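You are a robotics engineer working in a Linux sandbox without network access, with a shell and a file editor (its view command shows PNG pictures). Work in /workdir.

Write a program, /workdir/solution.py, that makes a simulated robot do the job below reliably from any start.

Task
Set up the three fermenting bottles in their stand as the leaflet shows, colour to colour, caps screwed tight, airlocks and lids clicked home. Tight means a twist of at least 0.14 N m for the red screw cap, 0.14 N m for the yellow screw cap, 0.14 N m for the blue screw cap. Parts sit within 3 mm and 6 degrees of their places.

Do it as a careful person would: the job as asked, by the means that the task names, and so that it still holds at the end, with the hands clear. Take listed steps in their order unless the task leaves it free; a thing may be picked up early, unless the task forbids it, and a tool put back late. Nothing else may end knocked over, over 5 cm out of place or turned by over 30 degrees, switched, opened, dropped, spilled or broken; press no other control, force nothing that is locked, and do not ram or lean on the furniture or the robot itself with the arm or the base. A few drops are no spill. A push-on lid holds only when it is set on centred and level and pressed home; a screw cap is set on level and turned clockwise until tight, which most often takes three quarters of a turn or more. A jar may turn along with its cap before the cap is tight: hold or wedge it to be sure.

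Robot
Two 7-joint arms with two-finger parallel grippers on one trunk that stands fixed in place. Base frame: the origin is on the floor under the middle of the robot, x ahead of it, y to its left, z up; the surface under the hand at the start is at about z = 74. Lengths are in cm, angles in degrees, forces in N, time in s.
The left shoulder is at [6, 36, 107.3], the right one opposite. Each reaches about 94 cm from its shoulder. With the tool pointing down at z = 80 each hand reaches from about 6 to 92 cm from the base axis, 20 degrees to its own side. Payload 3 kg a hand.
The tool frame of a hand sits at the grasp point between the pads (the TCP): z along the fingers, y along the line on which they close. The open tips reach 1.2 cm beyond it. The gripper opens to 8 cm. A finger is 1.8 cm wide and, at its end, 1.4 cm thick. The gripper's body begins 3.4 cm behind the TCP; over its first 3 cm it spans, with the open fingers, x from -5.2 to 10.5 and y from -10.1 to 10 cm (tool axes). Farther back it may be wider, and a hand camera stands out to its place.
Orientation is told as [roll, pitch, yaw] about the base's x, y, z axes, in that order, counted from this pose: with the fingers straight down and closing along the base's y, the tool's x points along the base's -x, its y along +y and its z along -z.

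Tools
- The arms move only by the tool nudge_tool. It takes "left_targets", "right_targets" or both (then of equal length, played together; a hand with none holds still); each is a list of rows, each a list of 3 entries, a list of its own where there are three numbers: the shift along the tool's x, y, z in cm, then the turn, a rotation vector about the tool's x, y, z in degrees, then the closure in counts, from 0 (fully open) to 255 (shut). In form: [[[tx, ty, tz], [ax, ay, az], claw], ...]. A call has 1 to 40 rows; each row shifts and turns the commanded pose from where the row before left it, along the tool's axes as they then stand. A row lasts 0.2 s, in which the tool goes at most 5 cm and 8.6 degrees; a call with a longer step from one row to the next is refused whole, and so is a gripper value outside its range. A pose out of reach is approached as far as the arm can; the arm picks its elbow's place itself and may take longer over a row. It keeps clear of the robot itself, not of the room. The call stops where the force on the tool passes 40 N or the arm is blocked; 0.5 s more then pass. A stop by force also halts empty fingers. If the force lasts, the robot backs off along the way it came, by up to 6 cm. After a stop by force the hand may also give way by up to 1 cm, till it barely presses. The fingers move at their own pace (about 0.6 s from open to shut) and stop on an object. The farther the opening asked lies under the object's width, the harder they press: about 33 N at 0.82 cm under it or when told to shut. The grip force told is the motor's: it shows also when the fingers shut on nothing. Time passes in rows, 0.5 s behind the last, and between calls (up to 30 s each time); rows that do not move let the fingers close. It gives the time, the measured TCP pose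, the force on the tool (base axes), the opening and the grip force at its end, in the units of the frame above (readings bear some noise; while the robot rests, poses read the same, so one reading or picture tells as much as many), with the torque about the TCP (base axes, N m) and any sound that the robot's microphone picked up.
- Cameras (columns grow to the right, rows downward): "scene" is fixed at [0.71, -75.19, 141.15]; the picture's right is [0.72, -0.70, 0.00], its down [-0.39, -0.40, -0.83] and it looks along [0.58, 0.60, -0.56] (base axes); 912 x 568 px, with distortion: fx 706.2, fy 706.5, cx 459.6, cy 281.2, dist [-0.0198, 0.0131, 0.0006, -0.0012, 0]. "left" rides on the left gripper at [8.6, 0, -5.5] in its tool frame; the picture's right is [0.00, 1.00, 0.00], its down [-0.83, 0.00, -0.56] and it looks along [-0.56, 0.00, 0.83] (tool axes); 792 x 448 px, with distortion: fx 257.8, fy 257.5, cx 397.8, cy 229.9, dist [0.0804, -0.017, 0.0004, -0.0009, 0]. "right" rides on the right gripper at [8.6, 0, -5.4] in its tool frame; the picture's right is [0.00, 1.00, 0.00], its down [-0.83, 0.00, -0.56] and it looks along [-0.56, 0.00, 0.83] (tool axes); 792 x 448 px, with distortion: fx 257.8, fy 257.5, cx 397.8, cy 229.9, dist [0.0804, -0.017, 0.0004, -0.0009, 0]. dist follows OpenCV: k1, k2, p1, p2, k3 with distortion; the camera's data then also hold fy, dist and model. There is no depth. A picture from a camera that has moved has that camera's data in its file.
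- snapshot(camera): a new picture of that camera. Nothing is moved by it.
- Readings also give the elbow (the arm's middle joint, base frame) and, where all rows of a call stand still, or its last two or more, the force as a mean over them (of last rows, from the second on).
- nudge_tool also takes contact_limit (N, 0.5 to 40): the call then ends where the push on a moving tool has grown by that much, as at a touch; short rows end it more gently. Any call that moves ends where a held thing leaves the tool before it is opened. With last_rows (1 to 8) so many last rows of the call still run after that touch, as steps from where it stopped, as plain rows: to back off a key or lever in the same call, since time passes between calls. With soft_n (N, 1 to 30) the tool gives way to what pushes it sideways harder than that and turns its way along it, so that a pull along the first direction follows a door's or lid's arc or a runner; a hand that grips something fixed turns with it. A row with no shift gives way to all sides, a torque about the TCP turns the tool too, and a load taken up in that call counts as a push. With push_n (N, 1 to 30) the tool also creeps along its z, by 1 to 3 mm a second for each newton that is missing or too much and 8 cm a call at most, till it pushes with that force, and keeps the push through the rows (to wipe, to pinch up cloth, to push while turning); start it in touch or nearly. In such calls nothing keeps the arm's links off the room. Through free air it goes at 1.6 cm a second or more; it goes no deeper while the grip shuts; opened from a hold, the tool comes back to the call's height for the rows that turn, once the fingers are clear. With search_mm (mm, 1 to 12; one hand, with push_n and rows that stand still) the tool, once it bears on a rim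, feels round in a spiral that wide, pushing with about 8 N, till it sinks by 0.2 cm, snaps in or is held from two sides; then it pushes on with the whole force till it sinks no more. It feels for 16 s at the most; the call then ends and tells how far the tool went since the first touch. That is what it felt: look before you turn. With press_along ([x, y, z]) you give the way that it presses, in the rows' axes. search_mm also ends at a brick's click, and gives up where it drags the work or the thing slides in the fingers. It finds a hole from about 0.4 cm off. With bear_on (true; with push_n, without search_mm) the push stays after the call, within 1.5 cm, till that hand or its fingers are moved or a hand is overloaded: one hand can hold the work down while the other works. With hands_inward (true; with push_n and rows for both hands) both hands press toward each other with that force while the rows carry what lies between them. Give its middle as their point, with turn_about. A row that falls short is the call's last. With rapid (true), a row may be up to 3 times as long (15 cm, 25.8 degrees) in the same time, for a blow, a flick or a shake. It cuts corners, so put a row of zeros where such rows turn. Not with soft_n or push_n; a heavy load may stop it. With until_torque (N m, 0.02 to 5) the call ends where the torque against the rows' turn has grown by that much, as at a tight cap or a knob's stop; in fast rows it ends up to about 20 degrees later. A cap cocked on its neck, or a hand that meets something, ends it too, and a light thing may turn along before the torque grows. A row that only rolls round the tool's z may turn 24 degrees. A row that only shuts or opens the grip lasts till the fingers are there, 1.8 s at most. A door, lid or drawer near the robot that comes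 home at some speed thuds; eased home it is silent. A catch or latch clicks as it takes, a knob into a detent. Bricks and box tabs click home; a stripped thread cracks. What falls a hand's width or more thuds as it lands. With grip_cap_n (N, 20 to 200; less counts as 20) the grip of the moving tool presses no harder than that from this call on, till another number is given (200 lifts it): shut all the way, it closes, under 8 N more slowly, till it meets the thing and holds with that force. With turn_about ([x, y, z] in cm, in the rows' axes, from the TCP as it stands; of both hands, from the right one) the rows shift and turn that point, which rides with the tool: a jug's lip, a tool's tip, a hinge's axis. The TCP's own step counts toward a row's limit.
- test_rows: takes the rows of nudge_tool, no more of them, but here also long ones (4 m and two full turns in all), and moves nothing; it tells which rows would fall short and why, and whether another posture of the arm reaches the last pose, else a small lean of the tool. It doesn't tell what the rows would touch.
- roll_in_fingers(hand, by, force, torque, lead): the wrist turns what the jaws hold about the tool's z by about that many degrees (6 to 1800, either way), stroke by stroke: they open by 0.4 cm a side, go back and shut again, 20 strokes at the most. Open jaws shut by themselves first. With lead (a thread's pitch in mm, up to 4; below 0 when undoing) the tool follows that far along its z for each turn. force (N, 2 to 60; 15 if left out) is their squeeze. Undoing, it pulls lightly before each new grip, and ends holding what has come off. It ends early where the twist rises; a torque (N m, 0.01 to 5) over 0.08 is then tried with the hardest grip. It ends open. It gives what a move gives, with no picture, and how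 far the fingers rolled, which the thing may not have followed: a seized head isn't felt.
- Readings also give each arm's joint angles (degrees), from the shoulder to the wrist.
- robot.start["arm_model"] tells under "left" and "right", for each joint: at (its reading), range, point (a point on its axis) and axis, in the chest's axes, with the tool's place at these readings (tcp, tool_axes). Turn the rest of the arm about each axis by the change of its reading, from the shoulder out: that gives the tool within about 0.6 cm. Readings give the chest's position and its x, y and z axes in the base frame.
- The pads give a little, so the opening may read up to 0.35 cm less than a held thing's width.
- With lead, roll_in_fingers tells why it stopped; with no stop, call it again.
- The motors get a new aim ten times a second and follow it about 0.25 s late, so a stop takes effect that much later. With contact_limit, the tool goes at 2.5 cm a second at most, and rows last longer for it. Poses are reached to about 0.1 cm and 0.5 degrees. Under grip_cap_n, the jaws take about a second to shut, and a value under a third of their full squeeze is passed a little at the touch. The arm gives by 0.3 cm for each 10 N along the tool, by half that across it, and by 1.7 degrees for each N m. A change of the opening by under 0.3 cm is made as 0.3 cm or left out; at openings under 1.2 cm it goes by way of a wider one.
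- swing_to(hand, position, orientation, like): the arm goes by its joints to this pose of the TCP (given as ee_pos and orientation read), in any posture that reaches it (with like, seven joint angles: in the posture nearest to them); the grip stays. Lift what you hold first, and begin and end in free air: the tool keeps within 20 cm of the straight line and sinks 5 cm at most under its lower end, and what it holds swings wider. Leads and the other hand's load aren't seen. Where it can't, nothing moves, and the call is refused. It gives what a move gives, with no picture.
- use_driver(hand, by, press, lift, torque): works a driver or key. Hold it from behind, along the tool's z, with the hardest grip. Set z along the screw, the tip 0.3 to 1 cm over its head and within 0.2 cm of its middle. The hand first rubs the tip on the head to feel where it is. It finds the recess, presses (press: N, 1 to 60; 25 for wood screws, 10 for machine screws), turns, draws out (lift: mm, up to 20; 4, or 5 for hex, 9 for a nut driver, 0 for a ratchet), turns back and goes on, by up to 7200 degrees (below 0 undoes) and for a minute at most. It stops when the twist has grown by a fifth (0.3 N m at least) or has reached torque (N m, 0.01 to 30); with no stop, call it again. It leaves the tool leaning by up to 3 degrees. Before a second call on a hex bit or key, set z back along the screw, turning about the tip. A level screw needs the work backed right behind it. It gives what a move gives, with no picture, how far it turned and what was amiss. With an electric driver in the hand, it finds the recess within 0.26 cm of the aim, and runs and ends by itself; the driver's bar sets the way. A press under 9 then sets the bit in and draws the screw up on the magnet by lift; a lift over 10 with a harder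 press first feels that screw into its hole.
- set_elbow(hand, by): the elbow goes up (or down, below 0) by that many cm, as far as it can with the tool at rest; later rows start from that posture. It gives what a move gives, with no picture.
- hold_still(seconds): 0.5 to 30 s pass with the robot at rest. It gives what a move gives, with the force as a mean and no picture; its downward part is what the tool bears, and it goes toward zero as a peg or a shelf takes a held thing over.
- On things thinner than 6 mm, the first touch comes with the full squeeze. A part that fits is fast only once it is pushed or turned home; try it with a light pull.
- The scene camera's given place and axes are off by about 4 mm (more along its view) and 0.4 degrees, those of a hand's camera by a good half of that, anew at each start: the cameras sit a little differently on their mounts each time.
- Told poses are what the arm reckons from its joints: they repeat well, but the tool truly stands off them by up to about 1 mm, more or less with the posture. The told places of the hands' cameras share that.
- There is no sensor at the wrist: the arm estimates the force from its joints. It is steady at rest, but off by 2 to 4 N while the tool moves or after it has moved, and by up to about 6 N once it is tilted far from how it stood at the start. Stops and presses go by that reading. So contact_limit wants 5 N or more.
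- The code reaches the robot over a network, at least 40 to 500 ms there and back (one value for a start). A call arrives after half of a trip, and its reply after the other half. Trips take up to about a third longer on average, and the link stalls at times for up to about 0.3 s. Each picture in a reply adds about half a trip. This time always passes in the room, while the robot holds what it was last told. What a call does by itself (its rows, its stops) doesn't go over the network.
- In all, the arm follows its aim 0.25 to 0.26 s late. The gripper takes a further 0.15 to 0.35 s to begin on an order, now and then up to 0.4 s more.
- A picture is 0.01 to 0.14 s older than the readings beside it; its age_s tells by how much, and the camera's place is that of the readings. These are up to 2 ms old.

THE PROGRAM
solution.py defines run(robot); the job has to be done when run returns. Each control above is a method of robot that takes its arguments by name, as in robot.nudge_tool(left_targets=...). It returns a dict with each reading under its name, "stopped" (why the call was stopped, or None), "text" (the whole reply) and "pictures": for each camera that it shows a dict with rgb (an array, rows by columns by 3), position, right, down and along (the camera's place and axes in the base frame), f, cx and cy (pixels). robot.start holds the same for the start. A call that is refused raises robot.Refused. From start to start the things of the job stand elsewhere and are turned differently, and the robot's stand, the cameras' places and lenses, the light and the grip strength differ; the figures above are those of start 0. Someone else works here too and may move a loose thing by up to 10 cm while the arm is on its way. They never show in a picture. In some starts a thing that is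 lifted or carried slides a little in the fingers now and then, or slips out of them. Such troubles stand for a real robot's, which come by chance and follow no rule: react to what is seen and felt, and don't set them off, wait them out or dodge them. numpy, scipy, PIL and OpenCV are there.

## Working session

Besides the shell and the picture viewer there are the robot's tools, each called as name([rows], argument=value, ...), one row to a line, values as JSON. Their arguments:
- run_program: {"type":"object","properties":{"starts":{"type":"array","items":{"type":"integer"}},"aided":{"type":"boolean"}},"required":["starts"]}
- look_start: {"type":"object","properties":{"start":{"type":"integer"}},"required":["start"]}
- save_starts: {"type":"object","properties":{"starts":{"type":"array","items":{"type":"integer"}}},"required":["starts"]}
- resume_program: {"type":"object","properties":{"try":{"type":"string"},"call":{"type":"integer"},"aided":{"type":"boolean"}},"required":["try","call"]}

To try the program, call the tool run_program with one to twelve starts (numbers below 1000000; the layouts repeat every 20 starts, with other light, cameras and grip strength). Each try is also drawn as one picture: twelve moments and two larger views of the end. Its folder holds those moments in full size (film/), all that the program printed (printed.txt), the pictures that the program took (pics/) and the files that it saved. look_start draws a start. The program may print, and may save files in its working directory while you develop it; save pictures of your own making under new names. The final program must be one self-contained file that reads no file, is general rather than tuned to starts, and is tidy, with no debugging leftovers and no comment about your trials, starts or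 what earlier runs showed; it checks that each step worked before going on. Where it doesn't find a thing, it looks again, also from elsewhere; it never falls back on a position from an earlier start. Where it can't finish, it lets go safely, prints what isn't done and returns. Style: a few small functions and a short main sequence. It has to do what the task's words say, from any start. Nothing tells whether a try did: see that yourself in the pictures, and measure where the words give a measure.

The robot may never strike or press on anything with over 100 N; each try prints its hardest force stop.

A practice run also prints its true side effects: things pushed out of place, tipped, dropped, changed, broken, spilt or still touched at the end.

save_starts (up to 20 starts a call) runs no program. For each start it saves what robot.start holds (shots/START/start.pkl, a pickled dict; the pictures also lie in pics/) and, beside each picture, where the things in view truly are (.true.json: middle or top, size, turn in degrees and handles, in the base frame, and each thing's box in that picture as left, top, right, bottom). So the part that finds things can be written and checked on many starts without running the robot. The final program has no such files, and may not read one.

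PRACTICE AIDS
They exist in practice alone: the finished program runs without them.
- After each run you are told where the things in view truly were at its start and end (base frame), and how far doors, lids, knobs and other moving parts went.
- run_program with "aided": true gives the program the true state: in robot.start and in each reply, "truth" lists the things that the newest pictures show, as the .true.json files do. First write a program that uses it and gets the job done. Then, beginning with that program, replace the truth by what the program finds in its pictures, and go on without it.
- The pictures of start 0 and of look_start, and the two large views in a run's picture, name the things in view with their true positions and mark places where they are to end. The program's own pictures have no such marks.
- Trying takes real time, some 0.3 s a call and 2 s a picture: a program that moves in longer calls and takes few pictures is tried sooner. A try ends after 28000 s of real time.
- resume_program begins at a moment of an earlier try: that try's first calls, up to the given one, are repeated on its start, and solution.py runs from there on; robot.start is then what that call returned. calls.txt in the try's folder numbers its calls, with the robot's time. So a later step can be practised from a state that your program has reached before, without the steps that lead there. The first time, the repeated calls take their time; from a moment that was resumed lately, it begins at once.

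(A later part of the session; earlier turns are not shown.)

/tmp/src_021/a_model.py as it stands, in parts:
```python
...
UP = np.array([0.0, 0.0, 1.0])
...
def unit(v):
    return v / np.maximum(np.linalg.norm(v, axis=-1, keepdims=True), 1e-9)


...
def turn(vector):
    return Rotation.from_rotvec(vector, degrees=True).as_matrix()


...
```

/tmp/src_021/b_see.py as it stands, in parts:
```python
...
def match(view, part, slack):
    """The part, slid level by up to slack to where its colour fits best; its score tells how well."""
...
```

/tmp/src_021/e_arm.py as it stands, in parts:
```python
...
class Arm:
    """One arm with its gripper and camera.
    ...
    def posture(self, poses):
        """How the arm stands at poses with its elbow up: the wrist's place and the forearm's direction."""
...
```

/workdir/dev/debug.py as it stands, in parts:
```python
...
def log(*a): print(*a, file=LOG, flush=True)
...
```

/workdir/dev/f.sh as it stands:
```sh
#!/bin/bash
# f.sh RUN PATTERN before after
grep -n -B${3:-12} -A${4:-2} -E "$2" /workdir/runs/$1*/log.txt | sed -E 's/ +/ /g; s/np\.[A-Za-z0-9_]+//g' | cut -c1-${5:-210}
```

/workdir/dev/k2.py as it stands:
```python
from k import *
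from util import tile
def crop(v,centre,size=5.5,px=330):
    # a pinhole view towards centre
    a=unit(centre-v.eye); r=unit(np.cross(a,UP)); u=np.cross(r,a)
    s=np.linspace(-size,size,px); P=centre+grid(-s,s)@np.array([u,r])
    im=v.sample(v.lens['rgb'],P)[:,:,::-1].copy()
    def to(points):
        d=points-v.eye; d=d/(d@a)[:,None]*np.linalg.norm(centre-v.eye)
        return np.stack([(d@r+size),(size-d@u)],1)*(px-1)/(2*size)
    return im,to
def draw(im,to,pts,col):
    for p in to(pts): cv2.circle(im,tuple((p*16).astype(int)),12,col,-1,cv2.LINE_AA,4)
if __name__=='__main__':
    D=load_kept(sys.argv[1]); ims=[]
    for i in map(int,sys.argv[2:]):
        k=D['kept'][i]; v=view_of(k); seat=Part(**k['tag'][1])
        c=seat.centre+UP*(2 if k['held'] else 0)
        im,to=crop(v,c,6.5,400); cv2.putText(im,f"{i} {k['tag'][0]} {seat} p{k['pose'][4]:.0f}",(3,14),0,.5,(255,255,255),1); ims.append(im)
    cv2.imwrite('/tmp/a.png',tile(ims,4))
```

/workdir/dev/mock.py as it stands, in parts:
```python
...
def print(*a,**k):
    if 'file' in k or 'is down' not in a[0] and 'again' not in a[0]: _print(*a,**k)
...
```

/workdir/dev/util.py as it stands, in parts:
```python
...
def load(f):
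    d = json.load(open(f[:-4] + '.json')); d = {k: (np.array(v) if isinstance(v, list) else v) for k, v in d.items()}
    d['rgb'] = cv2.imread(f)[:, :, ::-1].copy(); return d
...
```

```bash
cd /workdir && dev/f.sh 021_start83 "blue bottle slipped" 12 3 230; grep "^LOOSE" runs/021_start83/log.txt | sed -n 2p | cut -c1-900; grep -n "^WORLD" runs/021_start83/log.txt | cut -c1-600; grep -n "test" runs/021_start83/log.txt | head -5 | cut -c1-250
```

```text
118- #119 187.4 l [ 53.4 -12.98 92.34 0.1 0.9 -50. ] miss [ 0.03 -0.01 0. ] F [ 0. -1.1 -0.2] w 4.26 J [ 27 35 23 94 -16 56 5] 
119- #121 190.2 l [ 53.32 -12.89 104.03 0.1 0.8 -50.1 ] miss [-0.05 0.08 0.03] F [ 0.2 0.2 -0.6] w 4.26 J [ 26 27 25 88 -12 69 3] 
120- #122 193.0 l [ 69.93 29.08 103.92 -0.1 -12.1 -20. ] miss [-0.07 0.07 -0.08] F [ 0.8 -1.7 0.9] w 4.26 J [ -3 12 9 111 2 45 -15] 
121- #123 197.1 l [ 86.5 28.96 91.33 0. -12. -20.1 ] miss [-0.04 -0.05 0.03] F [-0.7 -1.1 0.4] w 4.26 J [ 0 53 7 65 -2 51 -15] 
122- picture 28
123-FIT blue bottle moved [-0.17 -0.1 -0. ] scores 0.89 0.7 fine-rough [ 0.04 -0.01 -0. ] az 0.0 146.0 true-est [0.03 0.09 0. ] tilt 0 yaw 136.0
124- #125 198.1 l [ 86.38 28.9 90.36 0. -12.1 -20. ] miss [ 0.02 -0.01 0.06] F [ 0.3 -1.1 0.9] w 4.26 J [ 0 53 7 66 -2 50 -15] 
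125- #126 201.2 l [ 86.38 28.89 85.2 0. -12.1 -20. ] miss [ 0.02 -0.02 -0.1 ] F [ 1.3 -0.9 1.7] w 4.26 c J [ 0 58 6 65 -3 46 -15] 
126- #127 203.3 l [ 86.37 28.89 85.19 0. -12. -20. ] miss [ 0.01 -0.02 -0.11] F [ 1.1 -0.7 1.8] w 2.96 J [ 0 58 6 65 -3 46 -15] 
127-PICKED blue bottle true-est [-0.06 0.1 0. ] tilt 0 yaw 136.0 
128- #128 205.1 l [ 86.38 28.88 91.22 0. -12. -20. ] miss [ 0.02 -0.03 -0.08] F [-0.3 -0.9 -1.5] w 2.96 J [ 0 52 7 65 -2 51 -15] true-est [-0.07 0.01 -0.03] tilt 0 yaw 136.0
129- #131 206.8 l [ 82.91 28.97 92.76 0. -12.1 -20. ] miss [12.91 0.07 -6.24] F [ 0.5 -1.5 0.5] w 0.0 J [ 0 43 7 80 -2 46 -15] stopped in row 4 (left hand): the held thing left the tool; the commanded pose is now the measured one 
130:FAILED the blue bottle slipped out of the fingers
131- #132 208.0 l [ 82.93 28.96 92.79 0. -12.1 -20. ] miss [ 0.02 -0.01 0.03] F [ 0.5 -1.5 0.7] w 3.0 J [ 0 43 7 79 -2 46 -15] 
132- #133 209.9 l [ 82.91 28.97 100.81 0. -12.1 -20. ] miss [0. 0. 0.05] F [ 0.4 -0.6 -1.4] w 3.0 J [ -1 38 7 76 -2 55 -15] 
133- picture 29
LOOSE [('blue lid', [53.6, -55.6, 75.0], np.False_, np.float64(1.05)), ('yellow lid', [60.1, -49.6, 75.0], np.False_, np.float64(1.05)), ('red lid', [47.4, -41.7, 75.0], np.False_, np.float64(1.04)), ('blue airlock', [57.8, -33.1, 75.5], np.True_, np.float64(1.03)), ('red ring', [50.5, 37.2, 74.5], np.False_, np.float64(1.01)), ('yellow airlock', [57.7, -40.3, 75.5], np.True_, np.float64(1.0)), ('blue ring', [55.9, -0.2, 74.5], np.False_, np.float64(0.98)), ('white bell', [64.3, -24.6, 75.5], np.False_, np.float64(0.97)), ('white bell', [66.4, -36.2, 75.5], np.False_, np.float64(0.97)), ('red cap', [62.1, 29.6, 75.2], np.False_, np.float64(0.95)), ('white bell', [69.0, -53.7, 75.6], np.False_, np.float64(0.94)), ('red airlock', [81.8, -51.7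, 75.5], np.True_, np.float64(0.94)), ('yellow cap', [48.7, 29.6, 75.2], np.False_, np.float64(0.93)), ('yellow ring', [63.6, -3.1, 74.5], np.False_, 
58:WORLD Stand(top=array([ 61.21, -13.91,  77.  ]), yaw=np.float64(-6.620855403007567), score=0.0) [0.97, 0.97] [(array([ 0.07,  0.07, -0.1 ,  0.18,  0.17,  0.14]), array([0.03, 0.01, 0.02])), (array([ 0.07,  0.08,  0.05, -0.14, -0.01,  0.19]), array([-0.03, -0.01,  0.03]))] [ 77.5 -27.5  74.   77.5  15.5  74. ] [94.5 94.5] 18 cpu 33.173715424
```

View /workdir/runs/021_start83/film.png

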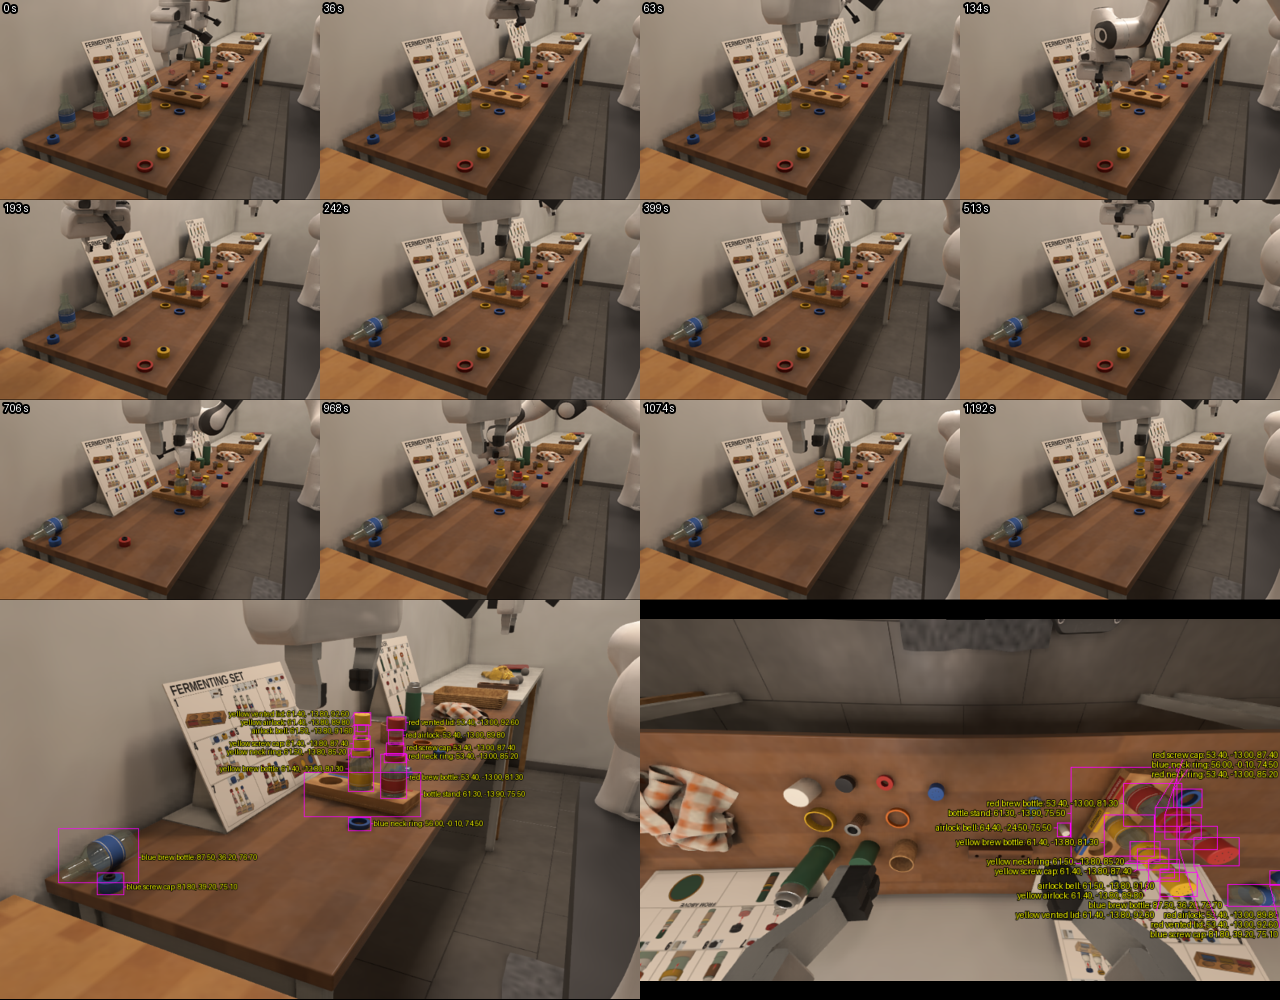

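```bash
cd /workdir && dev/f.sh 021_start85 "FAILED" 22 0 200; echo ======; dev/f.sh 021_start93 "FAILED some" 9 0 230;  echo ======; dev/f.sh 021_start95 "FAILED some" 9 0 230
```

```text
726- #594 1190.8 l [ 38.46 -32.58 83.25 0. 12.1 -160.1 ] miss [-0.12 -0.02 0.06] F [ 0.5 -0.2 0.8] w 2.98 J [ 59 56 12 69 -26 58 -80] 
727- picture 67
728-FIT white bell moved [ 0.1 0.02 -0. ] scores 0.78 0.96 fine-rough [-0.06 -0.03 -0. ] az 0.0 -102.0 true-est [-0.1 0.09 -0.05] tilt 0 yaw -31.0
729- #596 1192.3 l [ 38.67 -32.53 82.21 -0.1 12.1 -160.1 ] miss [-0.01 0.01 0.02] F [1.5 1. 1.2] w 2.98 J [ 59 57 11 68 -26 57 -80] 
730- #597 1195.8 l [ 38.66 -32.61 77.24 0. 12.1 -160.1 ] miss [-0.02 -0.07 0.05] F [ 1.4 -0.5 0. ] w 2.98 c J [ 60 63 11 66 -27 54 -79] 
731- #598 1197.2 l [ 38.7 -32.53 77.17 0. 12.1 -160.1 ] miss [ 0.02 0.01 -0.02] F [1.8 0.5 0.1] w 1.72 J [ 60 63 11 66 -27 54 -79] 
732-PICKED white bell true-est [ 0. -0.01 0.05] tilt 0 yaw -31.0 
733- #599 1199.2 l [ 38.68 -32.55 83.21 -0.1 12.1 -160.1 ] miss [-0. -0.01 0.02] F [ 0.6 0.7 -0.2] w 1.72 J [ 59 56 12 69 -26 58 -80] true-est [0.03 0.01 0.01] tilt 0 yaw -31.0
734- test left [ 40.32 -15.28 93.22 0. 12.1 -110. ] row 1, 2 (row 1: the arm would meet the other arm; short by 4.7 cm and 0.0 degrees; another posture of the arm reaches the last po
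735- test left [ 40.32 -15.28 93.22 0. 12.1 -110. ] row 2, 3, 4 (row 2: the arm would meet the other arm; short by 9.7 cm and 0.0 degrees; another posture of the arm reaches the last
736- test left [ 40.33 -15.29 93.22 0. 12.1 -100. ] row 1, 2 (row 1: the arm would meet the other arm; short by 4.7 cm and 0.0 degrees; another posture of the arm reaches the last po
737- test left [ 40.33 -15.29 93.22 0. 12.1 -100. ] row 2, 3, 4 (row 2: the arm would meet the other arm; short by 9.7 cm and 0.0 degrees; another posture of the arm reaches the last
738- test left [ 40.35 -15.29 93.22 0. 12.1 -90. ] row 1, 2 (row 1: the arm would meet the other arm; short by 4.7 cm and 0.0 degrees; another posture of the arm reaches the last po
739- test left [ 40.35 -15.29 93.22 0. 12.1 -90. ] row 2, 3, 4, 5 (row 2: the arm would meet the other arm; short by 9.7 cm and 0.0 degrees; another posture of the arm reaches the l
740- test left [ 40.28 -15.27 93.22 0. 12.1 -130. ] row 1, 2 (row 1: the arm would meet the other arm; short by 4.7 cm and 0.0 degrees; another posture of the arm reaches the last po
741- test left [ 40.28 -15.27 93.22 0. 12.1 -130. ] row 2, 3 (row 2: the arm would meet the other arm; short by 9.7 cm and 0.0 degrees; another posture of the arm reaches the last po
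742- test left [ 40.4 -15.28 93.22 0. 12.1 -60. ] row 1, 2, 3 (row 1: the arm would meet the other arm; short by 4.7 cm and 0.0 degrees; another posture of the arm reaches the last
743- test left [ 40.4 -15.28 93.22 0. 12.1 -60. ] row 2, 3, 4, 5, 6 (row 2: the arm would meet the other arm; short by 9.7 cm and 0.0 degrees; another posture of the arm reaches th
744- test left [ 40.27 -15.25 93.22 0. 12.1 -140. ] row 1 (row 1: the arm would meet the other arm; short by 4.7 cm and 0.0 degrees; another posture of the arm reaches the last pose)
745- test left [ 40.27 -15.25 93.22 0. 12.1 -140. ] row 2, 3 (row 2: the arm would meet the other arm; short by 9.7 cm and 0.0 degrees; another posture of the arm reaches the last po
746- test left [ 40.44 -15.24 93.22 0. 12.1 -30. ] row 1, 2, 3, 4 (row 1: the arm would meet the other arm; short by 4.7 cm and 0.0 degrees; another posture of the arm reaches the l
747- test left [ 40.44 -15.24 93.22 0. 12.1 -30. ] row 2, 3, 4, 5, 6, 7 (row 2: the arm would meet the other arm; short by 9.7 cm and 0.0 degrees; another posture of the arm reaches
748:FAILED no hand gets the white bell to its seat
======
672- #527 944.8 r [ 50.19 -22.7 103.93 0.9 -54.6 54.2 ] miss [-0.04 -0. -0.07] F [-0.9 -2.7 0.4] w 4.23 J [ 14 -21 -3 154 88 34 -117] 
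673- #528 947.7 r [ 53.75 -32.89 104.08 0.3 27.8 54.7 ] miss [ 0.02 -0.02 0.08] F [ 0.1 -1.3 1.2] w 4.23 J [ -8 2 19 120 -19 80 -36] 
674- #529 952.8 r [ 57.3 -43.05 104. 0.2 27.9 -120.1 ] miss [ 0.06 -0.02 0. ] F [-1.2 -1.6 -0.4] w 4.23 J [-18 -6 3 133 36 50 83] 
675- #530 957.3 r [ 57.27 -43.07 81.67 0.2 27.9 -119.8 ] miss [ 0.03 -0.04 -0.01] F [ 0.2 -2.4 1.2] w 4.23 J [-20 22 10 134 58 27 56] 
676- picture 72
677-FIT red airlock moved [-0.04 -0.03 0. ] scores 0.75 0.91 fine-rough [-0.1 -0.07 0. ] az -120.0 -114.0 true-est [-0.06 -0.04 -0. ] tilt 90 yaw 66.0
678- #532 958.8 r [ 57.33 -43.13 80.65 0.1 27.8 -113.7 ] miss [ 0.06 -0.03 -0.03] F [ 1.2 -1. 0.7] w 4.23 J [-20 24 9 132 54 30 53] 
679- #533 961.4 r [ 57.34 -43.08 77.67 0.3 27.8 -113.8 ] miss [0.07 0.02 1.99] F [ 1. -2.6 -0.1] w 4.23 c J [-21 29 10 130 57 27 49] stopped in row 10 (right hand): the force on the tool changed by as much as was asked; the comman
680- #534 962.6 r [ 57.34 -43.08 77.63 0.2 27.8 -113.8 ] miss [0.07 0.02 1.95] F [ 0.7 -1.1 -0.7] w 4.23 c J [-21 29 10 130 57 27 49] stopped in row 2 (right hand): the force on the tool changed by as much as was asked; the comman
681:FAILED something is in the way of the red airlock
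--
890-FETCH white bell [62.48 -5.92 75.55] left [ 62.35 -5.92 77.19 0. -12. 0. ] 1.6
891- #729 1329.1 l [ 38.01 50. 109.91 -0.2 0. 0. ] miss [ 0.01 -0.01 -0.07] F [-0.5 -0.4 0.3] w 2.98 J [-65 -46 35 148 25 74 -46] 
892- #732 1341.2 l [ 62.29 -6.12 99.04 -0.1 -11.9 0.2 ] miss [-0.06 -0.2 0.04] F [ 2.5 -0.4 1.9] w 2.98 J [-88 -55 107 93 52 62 10] 
893- #733 1344.7 l [ 62.38 -6.22 83.2 -0.2 -12. 0.1 ] miss [ 0.03 -0.3 0.01] F [0.2 0.7 2.7] w 2.98 J [-94 -66 119 94 63 50 7] 
894- picture 99
895-FIT white bell moved [-0.11 0.01 -0. ] scores 0.72 0.97 fine-rough [ 0.09 0.02 -0. ] az 0.0 -53.0 true-est [ 0.13 0.01 -0.05] tilt 0 yaw 74.0
896- #735 1346.0 l [ 62.25 -5.88 82.12 -0.3 -11.9 0.1 ] miss [ 0.01 0.03 -0.07] F [1.2 0.1 0.3] w 2.98 J [-94 -66 120 94 64 49 6] 
897- #736 1348.9 l [ 62.63 -6.37 79.56 -1.4 -12.7 0.6 ] miss [ 0.39 -0.46 2.37] F [ 0.2 -0.6 1.7] w 2.98 c J [-95 -69 123 92 66 46 6] stopped in row 12 (left hand): the arm was blocked (forearm on something outside); the commanded
898- #737 1350.3 l [ 63.02 -6.67 79.59 -2.4 -13.2 1. ] miss [ 0.78 -0.76 2.4 ] F [ 0.8 -0.1 0.2] w 2.98 c J [-96 -69 123 91 67 46 6] stopped in row 4 (left hand): the arm was blocked (forearm on something outside); the commanded p
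899:FAILED something is in the way of the white bell
======
791-SHIFT blue airlock [ 63.81 -42.04 75.5 ] right [ 63.81 -42.04 75.5 0. 0. -10. ] 5.492012197585133
792- #625 1237.5 r [ 38.02 -49.99 109.98 -0.1 0.2 0.1 ] miss [0.01 0.04 0.01] F [-0.5 -2.4 -1.6] w 7.33 J [-24 -37 0 149 0 68 -24] 
793- #627 1241.9 r [ 49.91 -41.98 99. 0.2 0.2 -9.7 ] miss [-0.09 0.06 0. ] F [-1.3 -1.9 0. ] w 7.33 J [-20 -11 12 144 4 47 -1] 
794- #628 1246.4 r [ 63.85 -42.03 81.63 0.2 0.1 -9.7 ] miss [0.04 0.01 0.13] F [-0.7 0.9 -1.2] w 7.33 J [-17 30 10 120 -9 32 10] 
795- picture 79
796-FIT blue airlock moved [ 0.01 -0.03 0. ] scores 0.92 0.85 fine-rough [ 0.01 -0.03 0. ] az -100.0 -102.0 ?
797- #630 1247.9 r [ 63.79 -42.08 80.57 0.3 0. -12.5 ] miss [-0.03 -0.01 0.07] F [-2. -0.2 0.5] w 7.33 J [-16 31 9 120 -9 30 12] 
798- #631 1250.4 r [ 63.82 -42.07 77.78 0.4 0.1 -12.5 ] miss [-0. 0. 2.28] F [ 0.8 -0.2 -0.2] w 7.33 c J [-15 34 9 119 -10 28 13] stopped in row 9 (right hand): the force on the tool changed by as much as was asked; the commanded 
799- #632 1251.7 r [ 63.84 -42.03 77.78 0.4 0.1 -12.4 ] miss [0.02 0.04 2.28] F [-1.2 0.4 -1.8] w 7.33 c J [-15 34 8 119 -10 28 13] stopped in row 2 (right hand): the force on the tool changed by as much as was asked; the commande
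800:FAILED something is in the way of the blue airlock
```

```bash
cd /workdir && for r in 81 93 95; do grep -B24 "FAILED.*not where" runs/021_start$r/log.txt | grep -E "FETCH|SHIFT|FIT|FAILED" | sed -E 's/ +/ /g' | cut -c1-200 | (head -3; tail -2); echo; done; echo ======; dev/f.sh 021_start97 "FAILED" 75 0 190 | grep -v "#.*\] F.* w [0-9.]* J"; echo =====; dev/f.sh 021_start91 "FAILED" 14 0 200
```

```text
FETCH red airlock [52. 28. 75.5] left [ 52.35 27.39 75.64 0. 20. -60.02] 1.54
FIT red airlock moved [ 1.09 -1.62 0. ] scores 0.02 0.02 fine-rough [ 0.04 -0.02 0. ] az -60.0 -89.0 true-est [ 0.91 -5.58 -0. ] tilt 90 yaw 16.0
FIT red airlock moved [ 0.18 -0.49 0. ] scores 0.0 0.0 fine-rough [-0. -0.01 0. ] az -60.0 -0.0 true-est [ 1.82 -6.71 -0. ] tilt 90 yaw 16.0

FETCH blue ring [58.98 20.35 74.5 ] left [ 59.09 20.22 75.56 0. 12. -50. ] 0.62
FIT blue ring moved [ 0.73 -1.48 0. ] scores 0.0 0.07 fine-rough [-0.03 -0.07 0. ] az 0.0 116.0 true-est [-3.61 -7.77 -0. ] tilt 0 yaw -98.0
FIT blue ring moved [ 0.73 -1.48 0. ] scores 0.0 0.07 fine-rough [-0.03 -0.07 0. ] az 0.0 116.0 true-est [-3.61 -7.77 -0. ] tilt 0 yaw -98.0

FIT red lid moved [ 1.29 2.17 -0. ] scores 0.0 0.09 fine-rough [-0.03 0.01 -0. ] az 0.0 16.0 true-est [-3.51 4.64 0. ] tilt 0 yaw 180.0
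FIT red lid moved [ 1.29 2.17 -0. ] scores 0.0 0.09 fine-rough [-0.03 0.01 -0. ] az 0.0 16.0 true-est [-3.51 4.64 0. ] tilt 0 yaw 180.0
FIT red lid moved [1.3 2.17 0.8 ] scores 0.0 0.15 fine-rough [-0.02 -0.02 -0. ] az 0.0 0.0 true-est [-3.52 4.64 -0.8 ] tilt 0 yaw 180.0

======
144-FIT blue bottle moved [ 0.05 -0.06 -0. ] scores 0.77 0.76 fine-rough [-0.1 -0.06 -0. ] az 0.0 112.0 true-est [0.06 0.06 0. ] tilt 0 yaw -1.0
146- #148 250.8 l [ 40.07 3.37 85.21 -0.2 12.3 -70.2 ] miss [ 0.02 0.04 -0.09] F [-0.5 -1.9 -0.5] w 4.25 c J [ 22 16 22 135 -16 44 -13] 
148-PICKED blue bottle true-est [-0.06 0.06 0. ] tilt 0 yaw -1.0 
150- test left [ 46.55 -28.25 86.25 0. 12.2 -140. ] row 4, 5, 6 (row 4: the arm would meet the other arm; short by 2.9 cm and 6.0 degrees; another posture of the arm reaches the last
151- test left [ 46.55 -28.25 90.25 0. 12.2 -140. ] row 4, 5 (row 4: the arm would meet the other arm; short by 2.9 cm and 6.0 degrees; another posture of the arm reaches the last po
152- test left [ 46.55 -28.25 90.25 0. 12.2 -140. ] row 4, 5 (row 4: the arm would meet the other arm; short by 2.8 cm and 6.0 degrees; another posture of the arm reaches the last po
156-HOVER blue bottle true-est [-0.06 0.04 -0. ] tilt 0 yaw -70.0 seat true-est [-0.03 0.07 4. ] tilt 0 yaw -70.0
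157- picture 30
158-HELD 0.85 [-0.06 -0.05 -0.16] 17.1 true-est [ 0.03 0.06 -0.14] tilt 0 yaw -70.0
159-SEAT 0.76 [0.07 0.07 0.15]
161- #161 268.7 l [ 45.64 -29.08 87.92 0. 29.5 -139.9 ] miss [-0.01 -0.01 2.24] F [ 1.5 -2.6 2.6] w 2.97 c J [ 56 61 19 54 -46 81 -60] stopped in row 4 (left hand): the force on the tool cha
162- #162 269.9 l [ 45.61 -29.15 87.89 0. 29.5 -139.9 ] miss [-0.04 -0.08 2.21] F [ 0.7 -1.4 2.9] w 2.97 c J [ 56 62 19 53 -46 81 -60] stopped in row 3 (left hand): the force on the tool cha
164-HOVER blue bottle true-est [ 0.07 0.07 -0.1 ] tilt 17 yaw -69.0 seat true-est [0.17 0.17 3.5 ] tilt 17 yaw -69.0
165- picture 31
166-HELD 0.83 [ 0.06 -0. -0.1 ] 0.2 true-est [ 0.07 0.06 -0.22] tilt 17 yaw -69.0
167-SEAT 0.89 [-0.01 -0.02 -0.02]
169- #166 273.8 l [ 45.52 -29.29 87.85 0. 29.6 -139.9 ] miss [-0.02 -0.11 2.47] F [-0.4 -0.6 1.3] w 2.97 c J [ 56 62 19 53 -45 81 -60] stopped in row 4 (left hand): the force on the tool cha
170- #167 274.9 l [ 45.51 -29.29 87.85 0. 29.5 -139.9 ] miss [-0.03 -0.11 2.47] F [ 1. -1.6 2.4] w 2.97 c J [ 56 62 19 53 -45 81 -60] stopped in row 3 (left hand): the force on the tool chan
172-HOVER blue bottle true-est [ 0.11 0.09 -0.2 ] tilt 17 yaw -69.0 seat true-est [0.07 0.07 3.8 ] tilt 17 yaw -69.0
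173- picture 32
174-HELD 0.82 [ 0.01 -0.01 0.02] 0.2 true-est [ 0.1 0.07 -0.19] tilt 17 yaw -69.0
175-SEAT 0.86 [-0.01 -0.01 -0.03]
177- #171 280.4 l [ 45.37 -29.37 87.81 0. 29.7 -139.9 ] miss [ 0.02 -0.02 2.43] F [ 1.1 -2.4 1.8] w 2.97 c J [ 84 65 -36 55 4 73 -76] stopped in row 4 (left hand): the force on the tool chan
178- #172 281.5 l [ 45.36 -29.44 87.76 -0.1 29.9 -140.1 ] miss [ 0.01 -0.09 2.38] F [ 1.1 -2.6 1.1] w 2.97 c J [ 84 66 -36 54 3 74 -76] stopped in row 3 (left hand): the force on the tool ch
180-HOVER blue bottle true-est [ 0.07 0.04 -0.15] tilt 18 yaw -69.0 seat true-est [-0.13 -0.13 3.6 ] tilt 18 yaw -69.0
181- picture 33
182-HELD 0.86 [-0.03 -0.02 -0.01] 0.2 true-est [ 0.11 0.04 -0.24] tilt 18 yaw -69.0
183-SEAT 0.85 [-0.04 -0.03 -0.03]
185- #176 285.6 l [ 45.68 -29.14 87.89 -0.1 29.9 -140. ] miss [-0.01 -0.05 2.51] F [ 0. -2.5 3.1] w 2.95 c J [ 84 65 -35 55 3 73 -76] stopped in row 4 (left hand): the force on the tool chan
186- #177 286.8 l [ 45.64 -29.2 87.86 -0.2 30. -140.1 ] miss [-0.05 -0.11 2.48] F [-1.8 -1.8 2.6] w 2.95 c J [ 83 65 -35 55 2 73 -76] stopped in row 3 (left hand): the force on the tool chan
188-HOVER blue bottle true-est [ 0.09 0.09 -0.19] tilt 18 yaw -69.0 seat true-est [0.27 0.17 3.7 ] tilt 18 yaw -69.0
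189- picture 34
190-HELD 0.84 [0.04 0.01 0. ] 0.2 true-est [ 0.05 0.07 -0.21] tilt 18 yaw -69.0
191-SEAT 0.89 [-0.01 -0.02 -0.02]
193- #181 290.9 l [ 45.56 -29.44 87.83 0.3 30. -139.9 ] miss [-0.08 -0.03 2.46] F [-0.4 -0.5 2.4] w 2.95 c J [ 83 65 -34 54 2 73 -76] stopped in row 4 (left hand): the force on the tool chan
194- #182 292.0 l [ 45.54 -29.42 87.82 0.3 30. -139.9 ] miss [-0.1 -0.01 2.45] F [-1.3 -1.2 1.8] w 2.95 c J [ 83 65 -34 54 2 73 -76] stopped in row 3 (left hand): the force on the tool chang
196-HOVER blue bottle true-est [ 0.08 0.06 -0.21] tilt 18 yaw -69.0 seat true-est [ 0.27 -0.13 3.4 ] tilt 18 yaw -69.0
197- picture 35
198-HELD 0.82 [ 0.01 -0. -0.04] 0.1 true-est [ 0.09 0.06 -0.26] tilt 18 yaw -69.0
199-SEAT 0.89 [-0.01 -0.03 -0.02]
201- #186 295.8 l [ 45.33 -29.15 87.85 -0.3 30.4 -140.1 ] miss [-0.04 -0.06 2.52] F [ 0.3 -1.2 1.6] w 2.95 c J [ 83 64 -34 55 1 73 -76] stopped in row 4 (left hand): the force on the tool ch
202- #187 296.9 l [ 45.34 -29.13 87.86 -0.3 30.4 -140.1 ] miss [-0.03 -0.04 2.53] F [ 1.8 -0.5 2.6] w 2.95 c J [ 83 64 -33 55 1 73 -76] stopped in row 3 (left hand): the force on the tool ch
204-HOVER blue bottle true-est [ 0.09 0.03 -0.16] tilt 18 yaw -69.0 seat true-est [-0.13 0.17 3.8 ] tilt 18 yaw -69.0
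205- picture 36
206-HELD 0.84 [-0.05 0. 0.07] 0.1 true-est [ 0.09 0.04 -0.07] tilt 18 yaw -69.0
207-SEAT 0.88 [-0.01 0.02 -0.02]
209- #191 302.9 l [ 45.11 -29.48 87.73 -0.3 30.5 -140.2 ] miss [-0.05 0.01 2.32] F [ 1.3 -3. 2.8] w 2.95 c J [ 85 67 -38 54 6 74 -77] stopped in row 4 (left hand): the force on the tool chan
210- #192 304.0 l [ 45.05 -29.54 87.71 -0.3 30.5 -140.2 ] miss [-0.11 -0.05 2.3 ] F [-0.4 -2. 2.9] w 2.95 c J [ 85 67 -38 53 5 74 -77] stopped in row 3 (left hand): the force on the tool cha
212-HOVER blue bottle true-est [ 0.06 0.07 -0.1 ] tilt 18 yaw -69.0 seat true-est [-0.33 -0.13 3.3 ] tilt 18 yaw -69.0
213- picture 37
214-HELD 0.88 [ 0.1 -0.02 -0.09] -0.0 true-est [ 0.13 0.03 -0.23] tilt 18 yaw -69.0
215-SEAT 0.85 [-0.01 -0. -0.02]
217- #196 308.0 l [ 45.84 -29.01 87.9 0.3 30.4 -139.9 ] miss [ 0.02 -0.03 2.62] F [-0.7 -1.2 1.5] w 2.95 c J [ 85 66 -38 56 5 72 -77] stopped in row 3 (left hand): the force on the tool chan
218- #197 309.1 l [ 45.79 -29.04 87.89 0.2 30.3 -139.9 ] miss [-0.03 -0.06 2.61] F [ 0. -2.3 3.3] w 2.95 c J [ 85 66 -38 56 4 73 -77] stopped in row 3 (left hand): the force on the tool chan
219:FAILED the blue bottle does not go in
=====
731- #597 1171.1 r [ 54.12 -9.09 92.37 0.3 63.2 160.4 ] miss [0.04 0.03 2.08] F [ 0.2 -2.8 2.2] w 2.93 c J [ 18 13 24 136 -102 56 -37] stopped in row 2 (right hand): the force on the tool changed by a
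732- #598 1172.3 r [ 54.11 -9.1 94.3 -0.7 63.1 159. ] miss [ 0.03 0.02 -0.04] F [ 0.3 -2.4 0.6] w 2.92 J [ 17 10 24 136 -100 55 -39] ?
733-HOVER blue airlock ? seat ?
734- picture 69
735-HELD 0.71 [-0.07 -0. 0.06] -0.1 ?
736-SEAT 0.74 [-0.36 -0.12 0.02]
737- #600 1174.6 r [ 53.79 -8.72 93.01 -0.4 63.1 159.5 ] miss [-0.05 0.02 -0.03] F [ 0.5 -2.6 1.1] w 2.92 J [ 18 12 24 136 -101 56 -37] ?
738- #601 1176.5 r [ 53.8 -8.67 91.87 -0.5 62.6 159.4 ] miss [-0.04 0.07 1.48] F [-1.4 -2.1 1.6] w 2.92 c J [ 18 14 24 136 -102 57 -36] stopped in row 5 (right hand): the force on the tool changed by 
739- #602 1177.7 r [ 53.82 -8.66 91.86 -0.4 62.6 159.5 ] miss [-0.02 0.08 1.47] F [-0.8 -2.5 1.2] w 2.92 c J [ 18 14 24 136 -102 57 -36] stopped in row 2 (right hand): the force on the tool changed by
740- #603 1179.1 r [ 53.81 -8.75 94.44 -0.5 62.6 159.4 ] miss [-0.03 -0.01 -0. ] F [-1. -2.5 1.1] w 2.92 J [ 18 10 24 136 -99 55 -39] ?
741-HOVER blue airlock ? seat ?
742- picture 70
743-HELD 0.77 [-0.19 0.02 -0.55] 13.4 ?
744-SEAT 0.0 [0. 0. 0.]
745:FAILED the seat of the blue airlock is not where it was
```

```bash
cd /workdir && cat > dev/elb.py <<'EOF'
from lib import *
import re,glob
class R: start=pickle.load(open('/workdir/shots/0/start.pkl','rb'))
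arms={s[0]:Arm(R,s) for s in('left','right')}
def fk(a,J,n):
    m=R.start['arm_model'][a.side]; p=np.array(m['point'][n],float)
    for i in range(n-1,-1,-1):
        o,ax=np.array(m['point'][i]),np.array(m['axis'][i]); p=o+turn(ax*(J[i]-m['at'][i]))@(p-o)
    return p+R.start['chest position']
for f in sorted(glob.glob(f'/workdir/runs/{sys.argv[1]}*/log.txt')):
    out=[];big=[]
    for l in open(f):
        m=re.match(r'   #(\d+) [\d.]+ ([lr]) \[([^\]]*)\].* J \[([^\]]*)\]',l)
        if m:
            a=arms[m[2]]; p=np.array(m[3].split(),float); J=np.array(m[4].split(),float); e=fk(a,J,3); w,_=a.posture(p)
            off=(e-a.shoulder)@np.cross(UP,unit((w-a.shoulder)*[1,1,0]))*a.sign
            if p[2]<97: out.append(off)
            if p[2]<97 and abs(off)>15 and (not big or int(m[1])-big[-1][0]>25): big.append((int(m[1]),m[2],round(off),p[[0,1,2,4,5]].round().astype(int).tolist(),J.astype(int).tolist()))
    print(f.split('/')[-2],np.percentile(out,[0,5,50,95,100]).round())
    for b in big: print('     ',b)
EOF
cd dev && OMP_NUM_THREADS=1 python elb.py 021; cat k9.py
```

```text
021_start81 [-9. -4.  6. 21. 25.]
      (314, 'r', 16, [57, 4, 94, 0, 230], [-15, 49, 66, 100, -50, 66, -163])
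      (341, 'r', 16, [57, 4, 88, 0, 231], [-12, 52, 61, 101, -53, 60, -163])
      (398, 'l', 15, [57, 12, 88, 0, -70], [-34, 37, 60, 122, -45, 47, -15])
      (424, 'l', 18, [57, 12, 88, 0, -116], [-38, 44, 66, 120, -53, 53, -57])
      (698, 'l', 25, [57, 12, 94, -62, -110], [-60, 71, 78, 120, -10, 49, -92])
021_start83 [-16. -13.   3.  12.  14.]
      (291, 'l', -16, [64, -3, 81, 0, -80], [-103, -66, 122, 87, 60, 63, -76])
021_start85 [-21. -12.   4.  17.  21.]
      (280, 'l', 15, [40, -15, 88, 0, -100], [5, 43, 56, 110, -46, 52, -16])
      (306, 'l', 19, [40, -15, 88, 0, -193], [-1, 54, 67, 108, -58, 62, -102])
      (358, 'l', 16, [44, -22, 88, 0, -147], [12, 61, 62, 88, -56, 67, -62])
      (384, 'l', 17, [44, -22, 88, 0, -193], [10, 65, 66, 88, -62, 69, -106])
      (441, 'l', -21, [37, -8, 88, 0, 30], [-54, -48, 107, 125, 59, 55, 47])
      (535, 'r', -20, [55, -31, 82, 12, -30], [-111, -47, 115, 127, 60, 60, -7])
021_start86 [-8. -3.  5. 14. 17.]
      (455, 'r', 16, [59, 4, 94, -78, 90], [-27, 50, 62, 114, 74, 33, -142])
021_start87 [-15. -11.   5.  15.  16.]
      (274, 'r', 15, [57, -16, 91, 0, 210], [-44, 34, 67, 125, -42, 49, -160])
      (356, 'l', 16, [57, -8, 88, 0, -229], [-6, 55, 59, 94, -53, 62, -160])
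      (382, 'l', 16, [57, -8, 88, 1, -229], [-6, 56, 59, 94, -54, 62, -159])
      (496, 'r', -15, [52, 9, 78, 28, 120], [-89, -60, 132, 97, 20, 50, -78])
021_start89 [-20.  -7.   5.  16.  21.]
      (274, 'l', 16, [60, -1, 88, 0, -220], [-14, 51, 58, 101, -51, 59, -156])
      (300, 'l', 16, [60, -1, 88, 0, -220], [-14, 52, 59, 100, -52, 60, -156])
      (468, 'l', 15, [60, -1, 93, -70, -129], [-24, 66, 60, 87, 14, 72, -112])
      (557, 'r', 21, [61, -9, 94, -78, 120], [132, -82, -104, 100, -1, 67, -102])
      (583, 'l', -15, [46, -24, 82, 0, -100], [-82, -73, 115, 79, 67, 70, -72])
021_start91 [-11.  -2.   4.  16.  29.]
      (407, 'l', 15, [55, -9, 88, 0, -220], [-4, 52, 58, 98, -51, 60, -148])
      (433, 'l', 16, [55, -9, 88, 0, -220], [-5, 54, 59, 98, -53, 60, -148])
      (479, 'r', 17, [61, -4, 94, -78, 131], [-33, 75, 68, 87, 9, 78, -109])
      (670, 'r', 29, [55, -9, 94, -78, 89], [-66, 81, 78, 138, 4, 19, -101])
021_start93 [-20. -17.   4.  14.  19.]
      (295, 'l', -16, [47, -12, 94, 0, 40], [-75, -45, 114, 105, 46, 62, 62])
      (322, 'l', -20, [47, -12, 88, 0, 40], [-73, -59, 110, 104, 63, 65, 55])
      (379, 'l', 16, [40, -8, 88, 0, -194], [-8, 37, 62, 123, -46, 48, -111])
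      (405, 'l', 19, [40, -8, 88, 0, -240], [-13, 45, 68, 122, -55, 53, -152])
      (733, 'l', -18, [62, -6, 83, -12, 0], [-94, -66, 119, 94, 63, 50, 7])
      (778, 'l', -17, [63, -6, 83, 0, -20], [-98, -70, 115, 85, 66, 69, -14])
021_start95 [-16. -10.   4.  15.  27.]
      (398, 'l', 16, [57, -4, 88, 0, -230], [-12, 51, 60, 102, -52, 59, -162])
      (424, 'l', 17, [57, -4, 88, 0, -229], [-13, 52, 61, 102, -54, 60, -160])
      (571, 'r', 15, [56, -48, 76, 20, 20], [124, -48, -135, 116, -52, 60, 5])
      (597, 'l', -16, [49, 8, 76, 36, 60], [-106, -50, 129, 123, 86, 72, 25])
      (701, 'r', 27, [58, -20, 94, -62, 100], [-73, 75, 80, 126, -17, 46, -87])
021_start97 [-22. -16.   3.  12.  20.]
      (351, 'r', -15, [54, 1, 81, 20, 120], [-93, -48, 133, 111, 22, 42, -89])
      (497, 'l', -21, [47, -12, 94, 0, 50], [-68, -62, 100, 104, 64, 75, 64])
      (524, 'l', -21, [47, -12, 88, 0, 51], [-71, -64, 107, 104, 67, 69, 64])
      (707, 'l', 19, [47, -12, 94, -62, -120], [-22, 53, 68, 117, 25, 36, -108])
from k8 import *
from k2 import crop,draw,tile
H=hover_set(sys.argv[1]); ims=[]
for a in sys.argv[2:]:
    r,i=a.split('/'); h=[h for h in H if h['run'].endswith('start'+r) and h['i']==int(i)][0]
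    k=h['k']; v=view_of(k); p=in_fingers(v,k['pose'],h['held']); s=seat_in_view(v,h['w'],p.kind,h['colour'],p)
    im,to=crop(v,h['seat'].centre,6.5,460); stack=[replace(q,centre=q.centre+s.centre-h['seat'].centre) for q in h['w'].stacks[h['colour']]]
    if stack: draw(im,to,part_edges(v,stack[:4],[p])[0],(0,255,0))
    draw(im,to,part_edges(v,[p])[0],(255,255,255))
    cv2.putText(im,f"{a} p{k['pose'][4]:.0f}",(3,14),0,.5,(255,255,255),1); ims.append(im)
cv2.imwrite('/tmp/a.png',tile(ims,4))
```

```bash
cd /workdir && cat > dev/flip.py <<'EOF'
import re,glob,sys,numpy as np
for f in sorted(glob.glob(f'/workdir/runs/{sys.argv[1]}*/log.txt')):
    H={'l':[],'r':[]}; ns=0
    for l in open(f):
        m=re.match(r'   #(\d+) [\d.]+ ([lr]) \[([^\]]*)\].* (\w*) J \[([^\]]*)\]',l)
        if m:
            p=np.array(m[3].split(),float)[[0,1,2,4,5]].round().astype(int).tolist(); J=list(map(int,m[5].split())); h=H[m[2]]
            if m[4]=='w': ns+=1
            if h and abs(J[2])>90 and abs(h[-1][1][2])<=90: print(f.split('/')[-2][-2:],m[1],m[2],*h[-1],'->',p,J)
            h.append((p,J))
    print('   swings',ns)
EOF
python dev/flip.py 021; cd dev; sed -i 's/s=seat_in_view(v,h\[.w.\],p.kind,h\[.colour.\],p)/s=try_seat(v,h,p)/; s/^H=hover_set/def try_seat(v,h,p):\n    try: return seat_in_view(v,h["w"],p.kind,h["colour"],p)\n    except Failed: return h["seat"]\nH=hover_set/' k9.py; OMP_NUM_THREADS=1 python k9.py 021 91/68 91/69 91/70 97/30; grep -n -E "^(HOVER|HELD|SEAT|FETCH).*" ../runs/021_start91/log.txt | grep -A12 "FETCH blue airlock" | head -16 | cut -c1-150
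```

```text
81 433 l [57, 12, 99, 0, -210] [-49, 50, 88, 117, -54, 72, -150] -> [38, 50, 110, 0, 0] [-143, 58, 133, 146, -39, 84, 12]
81 712 l [57, 12, 96, -62, -110] [-61, 70, 80, 121, -9, 50, -91] -> [57, 12, 109, -62, -110] [-65, 65, 92, 118, -4, 58, -83]
   swings 5
83 236 l [47, 6, 110, 15, 0] [-59, -18, 85, 112, 24, 85, 18] -> [64, 10, 110, 15, 0] [-114, -40, 115, 77, 37, 100, 4]
83 243 r [43, -24, 110, 15, 0] [-60, -48, 60, 130, 36, 96, -18] -> [59, -22, 110, 15, 0] [-99, -38, 94, 99, 35, 96, -11]
83 266 l [42, 11, 110, 15, 0] [-58, -54, 67, 122, 47, 102, -6] -> [59, 15, 110, 15, 0] [-97, -47, 91, 94, 45, 102, -9]
83 290 l [38, 50, 110, 0, 0] [-80, -55, 45, 147, 36, 81, -57] -> [64, -3, 99, 0, -80] [-99, -54, 111, 85, 50, 77, -72]
83 542 l [53, -13, 99, 1, -230] [-1, 44, 61, 91, -41, 69, -161] -> [38, 50, 110, 0, 0] [-144, 58, 133, 146, -39, 83, 12]
   swings 3
85 314 l [40, -15, 99, 0, -240] [-8, 52, 82, 106, -55, 74, -150] -> [38, 50, 110, 0, 0] [-142, 59, 132, 146, -40, 83, 13]
85 392 l [44, -22, 99, 0, -240] [7, 61, 77, 84, -60, 82, -154] -> [38, 50, 110, 0, 0] [-142, 60, 132, 146, -40, 85, 14]
85 425 l [38, 50, 110, 0, 0] [-24, -37, 0, 149, 0, 68, -24] -> [37, -8, 99, 0, 29] [-52, -13, 106, 126, 16, 51, 73]
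85 535 r [55, -31, 104, 12, -30] [-88, -37, 81, 122, 40, 82, 5] -> [55, -31, 82, 12, -30] [-111, -47, 115, 127, 60, 60, -7]
85 544 r [55, -31, 99, 12, -28] [-92, -37, 88, 125, 42, 75, 1] -> [52, 12, 99, 0, 180] [-98, -31, 138, 96, 23, 62, -148]
   swings 5
86 437 l [67, 5, 99, 1, -210] [-19, 47, 63, 89, -44, 71, -159] -> [38, 50, 110, 0, 0] [-144, 58, 133, 146, -39, 83, 12]
86 474 r [52, -14, 103, -78, 91] [-74, 24, 83, 138, 72, 57, -137] -> [45, -32, 106, 0, 90] [-136, 33, 145, 146, -20, 62, -68]
   swings 4
87 388 l [57, -8, 99, 1, -229] [-10, 48, 67, 92, -47, 72, -162] -> [38, 50, 110, 0, 0] [-144, 59, 133, 147, -39, 84, 13]
87 462 r [57, -24, 99, 0, -81] [90, 9, -77, 128, 12, 50, 85] -> [38, -50, 110, 0, 0] [118, 44, -148, 148, 23, 73, -45]
87 495 r [38, -50, 110, 0, 0] [-63, -44, 33, 148, 23, 73, -45] -> [52, 9, 99, 28, 120] [-81, -42, 120, 96, 10, 68, -80]
87 512 r [38, -50, 110, 0, 0] [-62, -44, 32, 148, 23, 73, -45] -> [40, 8, 99, 28, 30] [-77, -46, 110, 95, 42, 100, -6]
87 528 r [38, -50, 110, 0, 0] [-67, -46, 36, 148, 26, 75, -48] -> [60, 5, 99, 28, 120] [-93, -46, 122, 89, 11, 67, -87]
87 545 r [38, -50, 110, 0, 0] [-65, -46, 35, 148, 26, 74, -47] -> [50, 9, 100, 25, 132] [-73, -38, 114, 104, 11, 60, -91]
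   swings 2
89 305 l [60, -1, 99, 0, -220] [-19, 45, 68, 97, -44, 69, -159] -> [38, 50, 110, 0, 0] [-143, 58, 133, 146, -38, 83, 12]
89 481 l [60, -1, 104, -70, -131] [-28, 58, 67, 88, 18, 76, -106] -> [53, 16, 106, -70, -85] [-87, 45, 100, 143, 46, 33, -114]
89 488 r [38, -50, 110, 0, 0] [42, -64, -49, 146, -43, 88, 17] -> [70, -42, 99, 0, -40] [122, -39, -116, 101, -38, 66, 59]
89 546 r [38, -50, 110, 0, 0] [23, -48, -38, 147, -28, 76, 2] -> [70, -48, 99, 12, 120] [117, -37, -116, 104, -50, 61, -100]
89 580 l [38, 50, 110, 0, 0] [-79, -55, 44, 147, 36, 80, -56] -> [46, -24, 99, 0, -100] [-81, -61, 107, 75, 58, 83, -69]
   swings 4
91 438 l [55, -9, 99, 0, -220] [-9, 45, 67, 95, -44, 69, -152] -> [38, 50, 110, 0, 0] [-144, 58, 133, 146, -39, 83, 12]
91 495 r [61, -4, 99, -78, 130] [-34, 72, 71, 88, 10, 80, -106] -> [53, -19, 103, -78, 85] [-87, 64, 91, 145, 29, 30, -111]
91 668 r [53, 8, 109, 12, 90] [6, 32, 53, 83, -31, 88, -30] -> [54, -1, 109, -78, 89] [-57, 71, 94, 135, 11, 13, -87]
91 686 r [49, -23, 103, -79, 92] [-96, 76, 89, 149, 5, 38, -97] -> [44, -36, 106, 0, 91] [-134, 41, 137, 148, -29, 67, -67]
91 721 l [38, 50, 110, 0, 0] [-58, -43, 29, 148, 20, 72, -42] -> [50, -20, 99, 12, -150] [-92, -42, 134, 83, 19, 64, -107]
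   swings 5
93 111 r [40, 23, 99, 12, 110] [24, 45, 55, 81, -43, 83, -27] -> [40, -8, 99, 12, 90] [-65, 21, 110, 137, -30, 64, -25]
93 294 l [38, 50, 110, 0, 0] [-42, -38, 16, 149, 10, 69, -33] -> [47, -12, 99, 0, 40] [-73, -42, 110, 103, 42, 67, 64]
93 412 l [40, -8, 99, 0, -240] [-24, 38, 84, 120, -43, 63, -158] -> [38, 50, 110, 0, 0] [-144, 57, 133, 146, -38, 83, 12]
93 490 l [53, -17, 99, 0, -240] [7, 52, 62, 80, -46, 75, -170] -> [38, 50, 110, 0, 0] [-142, 59, 132, 146, -39, 84, 13]
93 732 l [38, 50, 110, 0, 0] [-65, -46, 35, 148, 25, 74, -46] -> [62, -6, 99, -12, 0] [-88, -55, 107, 93, 52, 62, 10]
93 754 l [47, 6, 110, 15, 0] [-66, -40, 81, 109, 42, 96, 4] -> [64, 10, 110, 15, 0] [-112, -47, 106, 75, 45, 104, 0]
93 777 l [38, 50, 110, 0, 0] [-76, -52, 43, 147, 33, 79, -54] -> [63, -6, 99, 0, -20] [-96, -60, 105, 81, 58, 82, -10]
   swings 5
95 169 l [40, -4, 109, 0, -80] [-29, -20, 73, 121, 21, 67, -46] -> [57, -4, 90, 0, -80] [-96, -42, 127, 103, 40, 56, -66]
95 430 l [57, -4, 99, 0, -229] [-17, 44, 69, 100, -45, 69, -164] -> [38, 50, 110, 0, 0] [-144, 60, 133, 147, -39, 84, 13]
95 568 r [40, -48, 104, 20, 20] [47, -36, -54, 141, -34, 86, -6] -> [56, -48, 82, 20, 20] [121, -40, -130, 119, -46, 63, 1]
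95 586 r [48, 9, 99, 20, 60] [94, 46, -63, 87, 31, 89, -33] -> [38, -50, 110, 0, 0] [116, 46, -146, 148, 25, 74, -46]
95 592 l [38, 50, 110, 0, 0] [-57, -43, 28, 149, 20, 72, -42] -> [48, 9, 99, 36, 60] [-77, -22, 94, 128, 59, 76, 46]
95 715 r [58, -20, 96, -62, 100] [-74, 74, 82, 126, -15, 48, -86] -> [58, -20, 109, -62, 100] [-77, 70, 95, 123, -10, 55, -78]
   swings 6
97 350 r [38, -50, 110, 0, 0] [-55, -42, 27, 149, 19, 71, -41] -> [40, 1, 99, 20, 120] [-46, -19, 96, 128, 0, 57, -71]
97 361 r [47, -28, 104, 20, 50] [-53, -27, 64, 134, 11, 74, -49] -> [47, -28, 91, 20, 50] [-79, -15, 95, 142, 4, 54, -39]
97 496 l [38, 50, 110, 0, -1] [-56, -42, 28, 149, 20, 71, -42] -> [46, -12, 99, 0, 50] [-67, -58, 96, 102, 60, 78, 66]
97 617 l [47, -28, 99, 0, -240] [24, 66, 70, 60, -60, 86, -162] -> [38, 50, 110, 0, 0] [-140, 62, 131, 146, -42, 86, 15]
97 722 l [47, -12, 104, -62, -120] [-28, 46, 76, 116, 26, 42, -100] -> [44, 9, 106, -62, -75] [-83, 52, 116, 160, 46, -2, -98]
   swings 5
678:FETCH blue airlock [ 82.1  -39.26  75.5 ] right [ 81.75 -39.87  75.56   0.   -12.    60.  ] 2.82
693:HOVER blue airlock ? seat ?
695:HELD 0.68 [-0.04  0.05 -0.02] 0.0 ?
696:SEAT 0.9 [0.01 0.   0.  ]
701:HOVER blue airlock ? seat ?
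703:HELD 0.65 [ 0.06 -0.   -0.05] -0.2 ?
704:SEAT 0.88 [-0.    0.01  0.01]
709:HOVER blue airlock ? seat ?
711:HELD 0.78 [-0.01  0.03  0.68] -14.6 ?
712:SEAT 0.82 [-0.    0.    0.02]
717:HOVER blue airlock ? seat ?
719:HELD 0.69 [-0.04 -0.    0.02] -0.1 ?
720:SEAT 0.88 [ 0.15  0.18 -0.  ]
--
790:FETCH blue airlock [51.97 15.7  75.5 ] right [52.67 15.69 75.56  0.   12.   -0.25] 1.57
807:HOVER blue airlock ? seat ?
```

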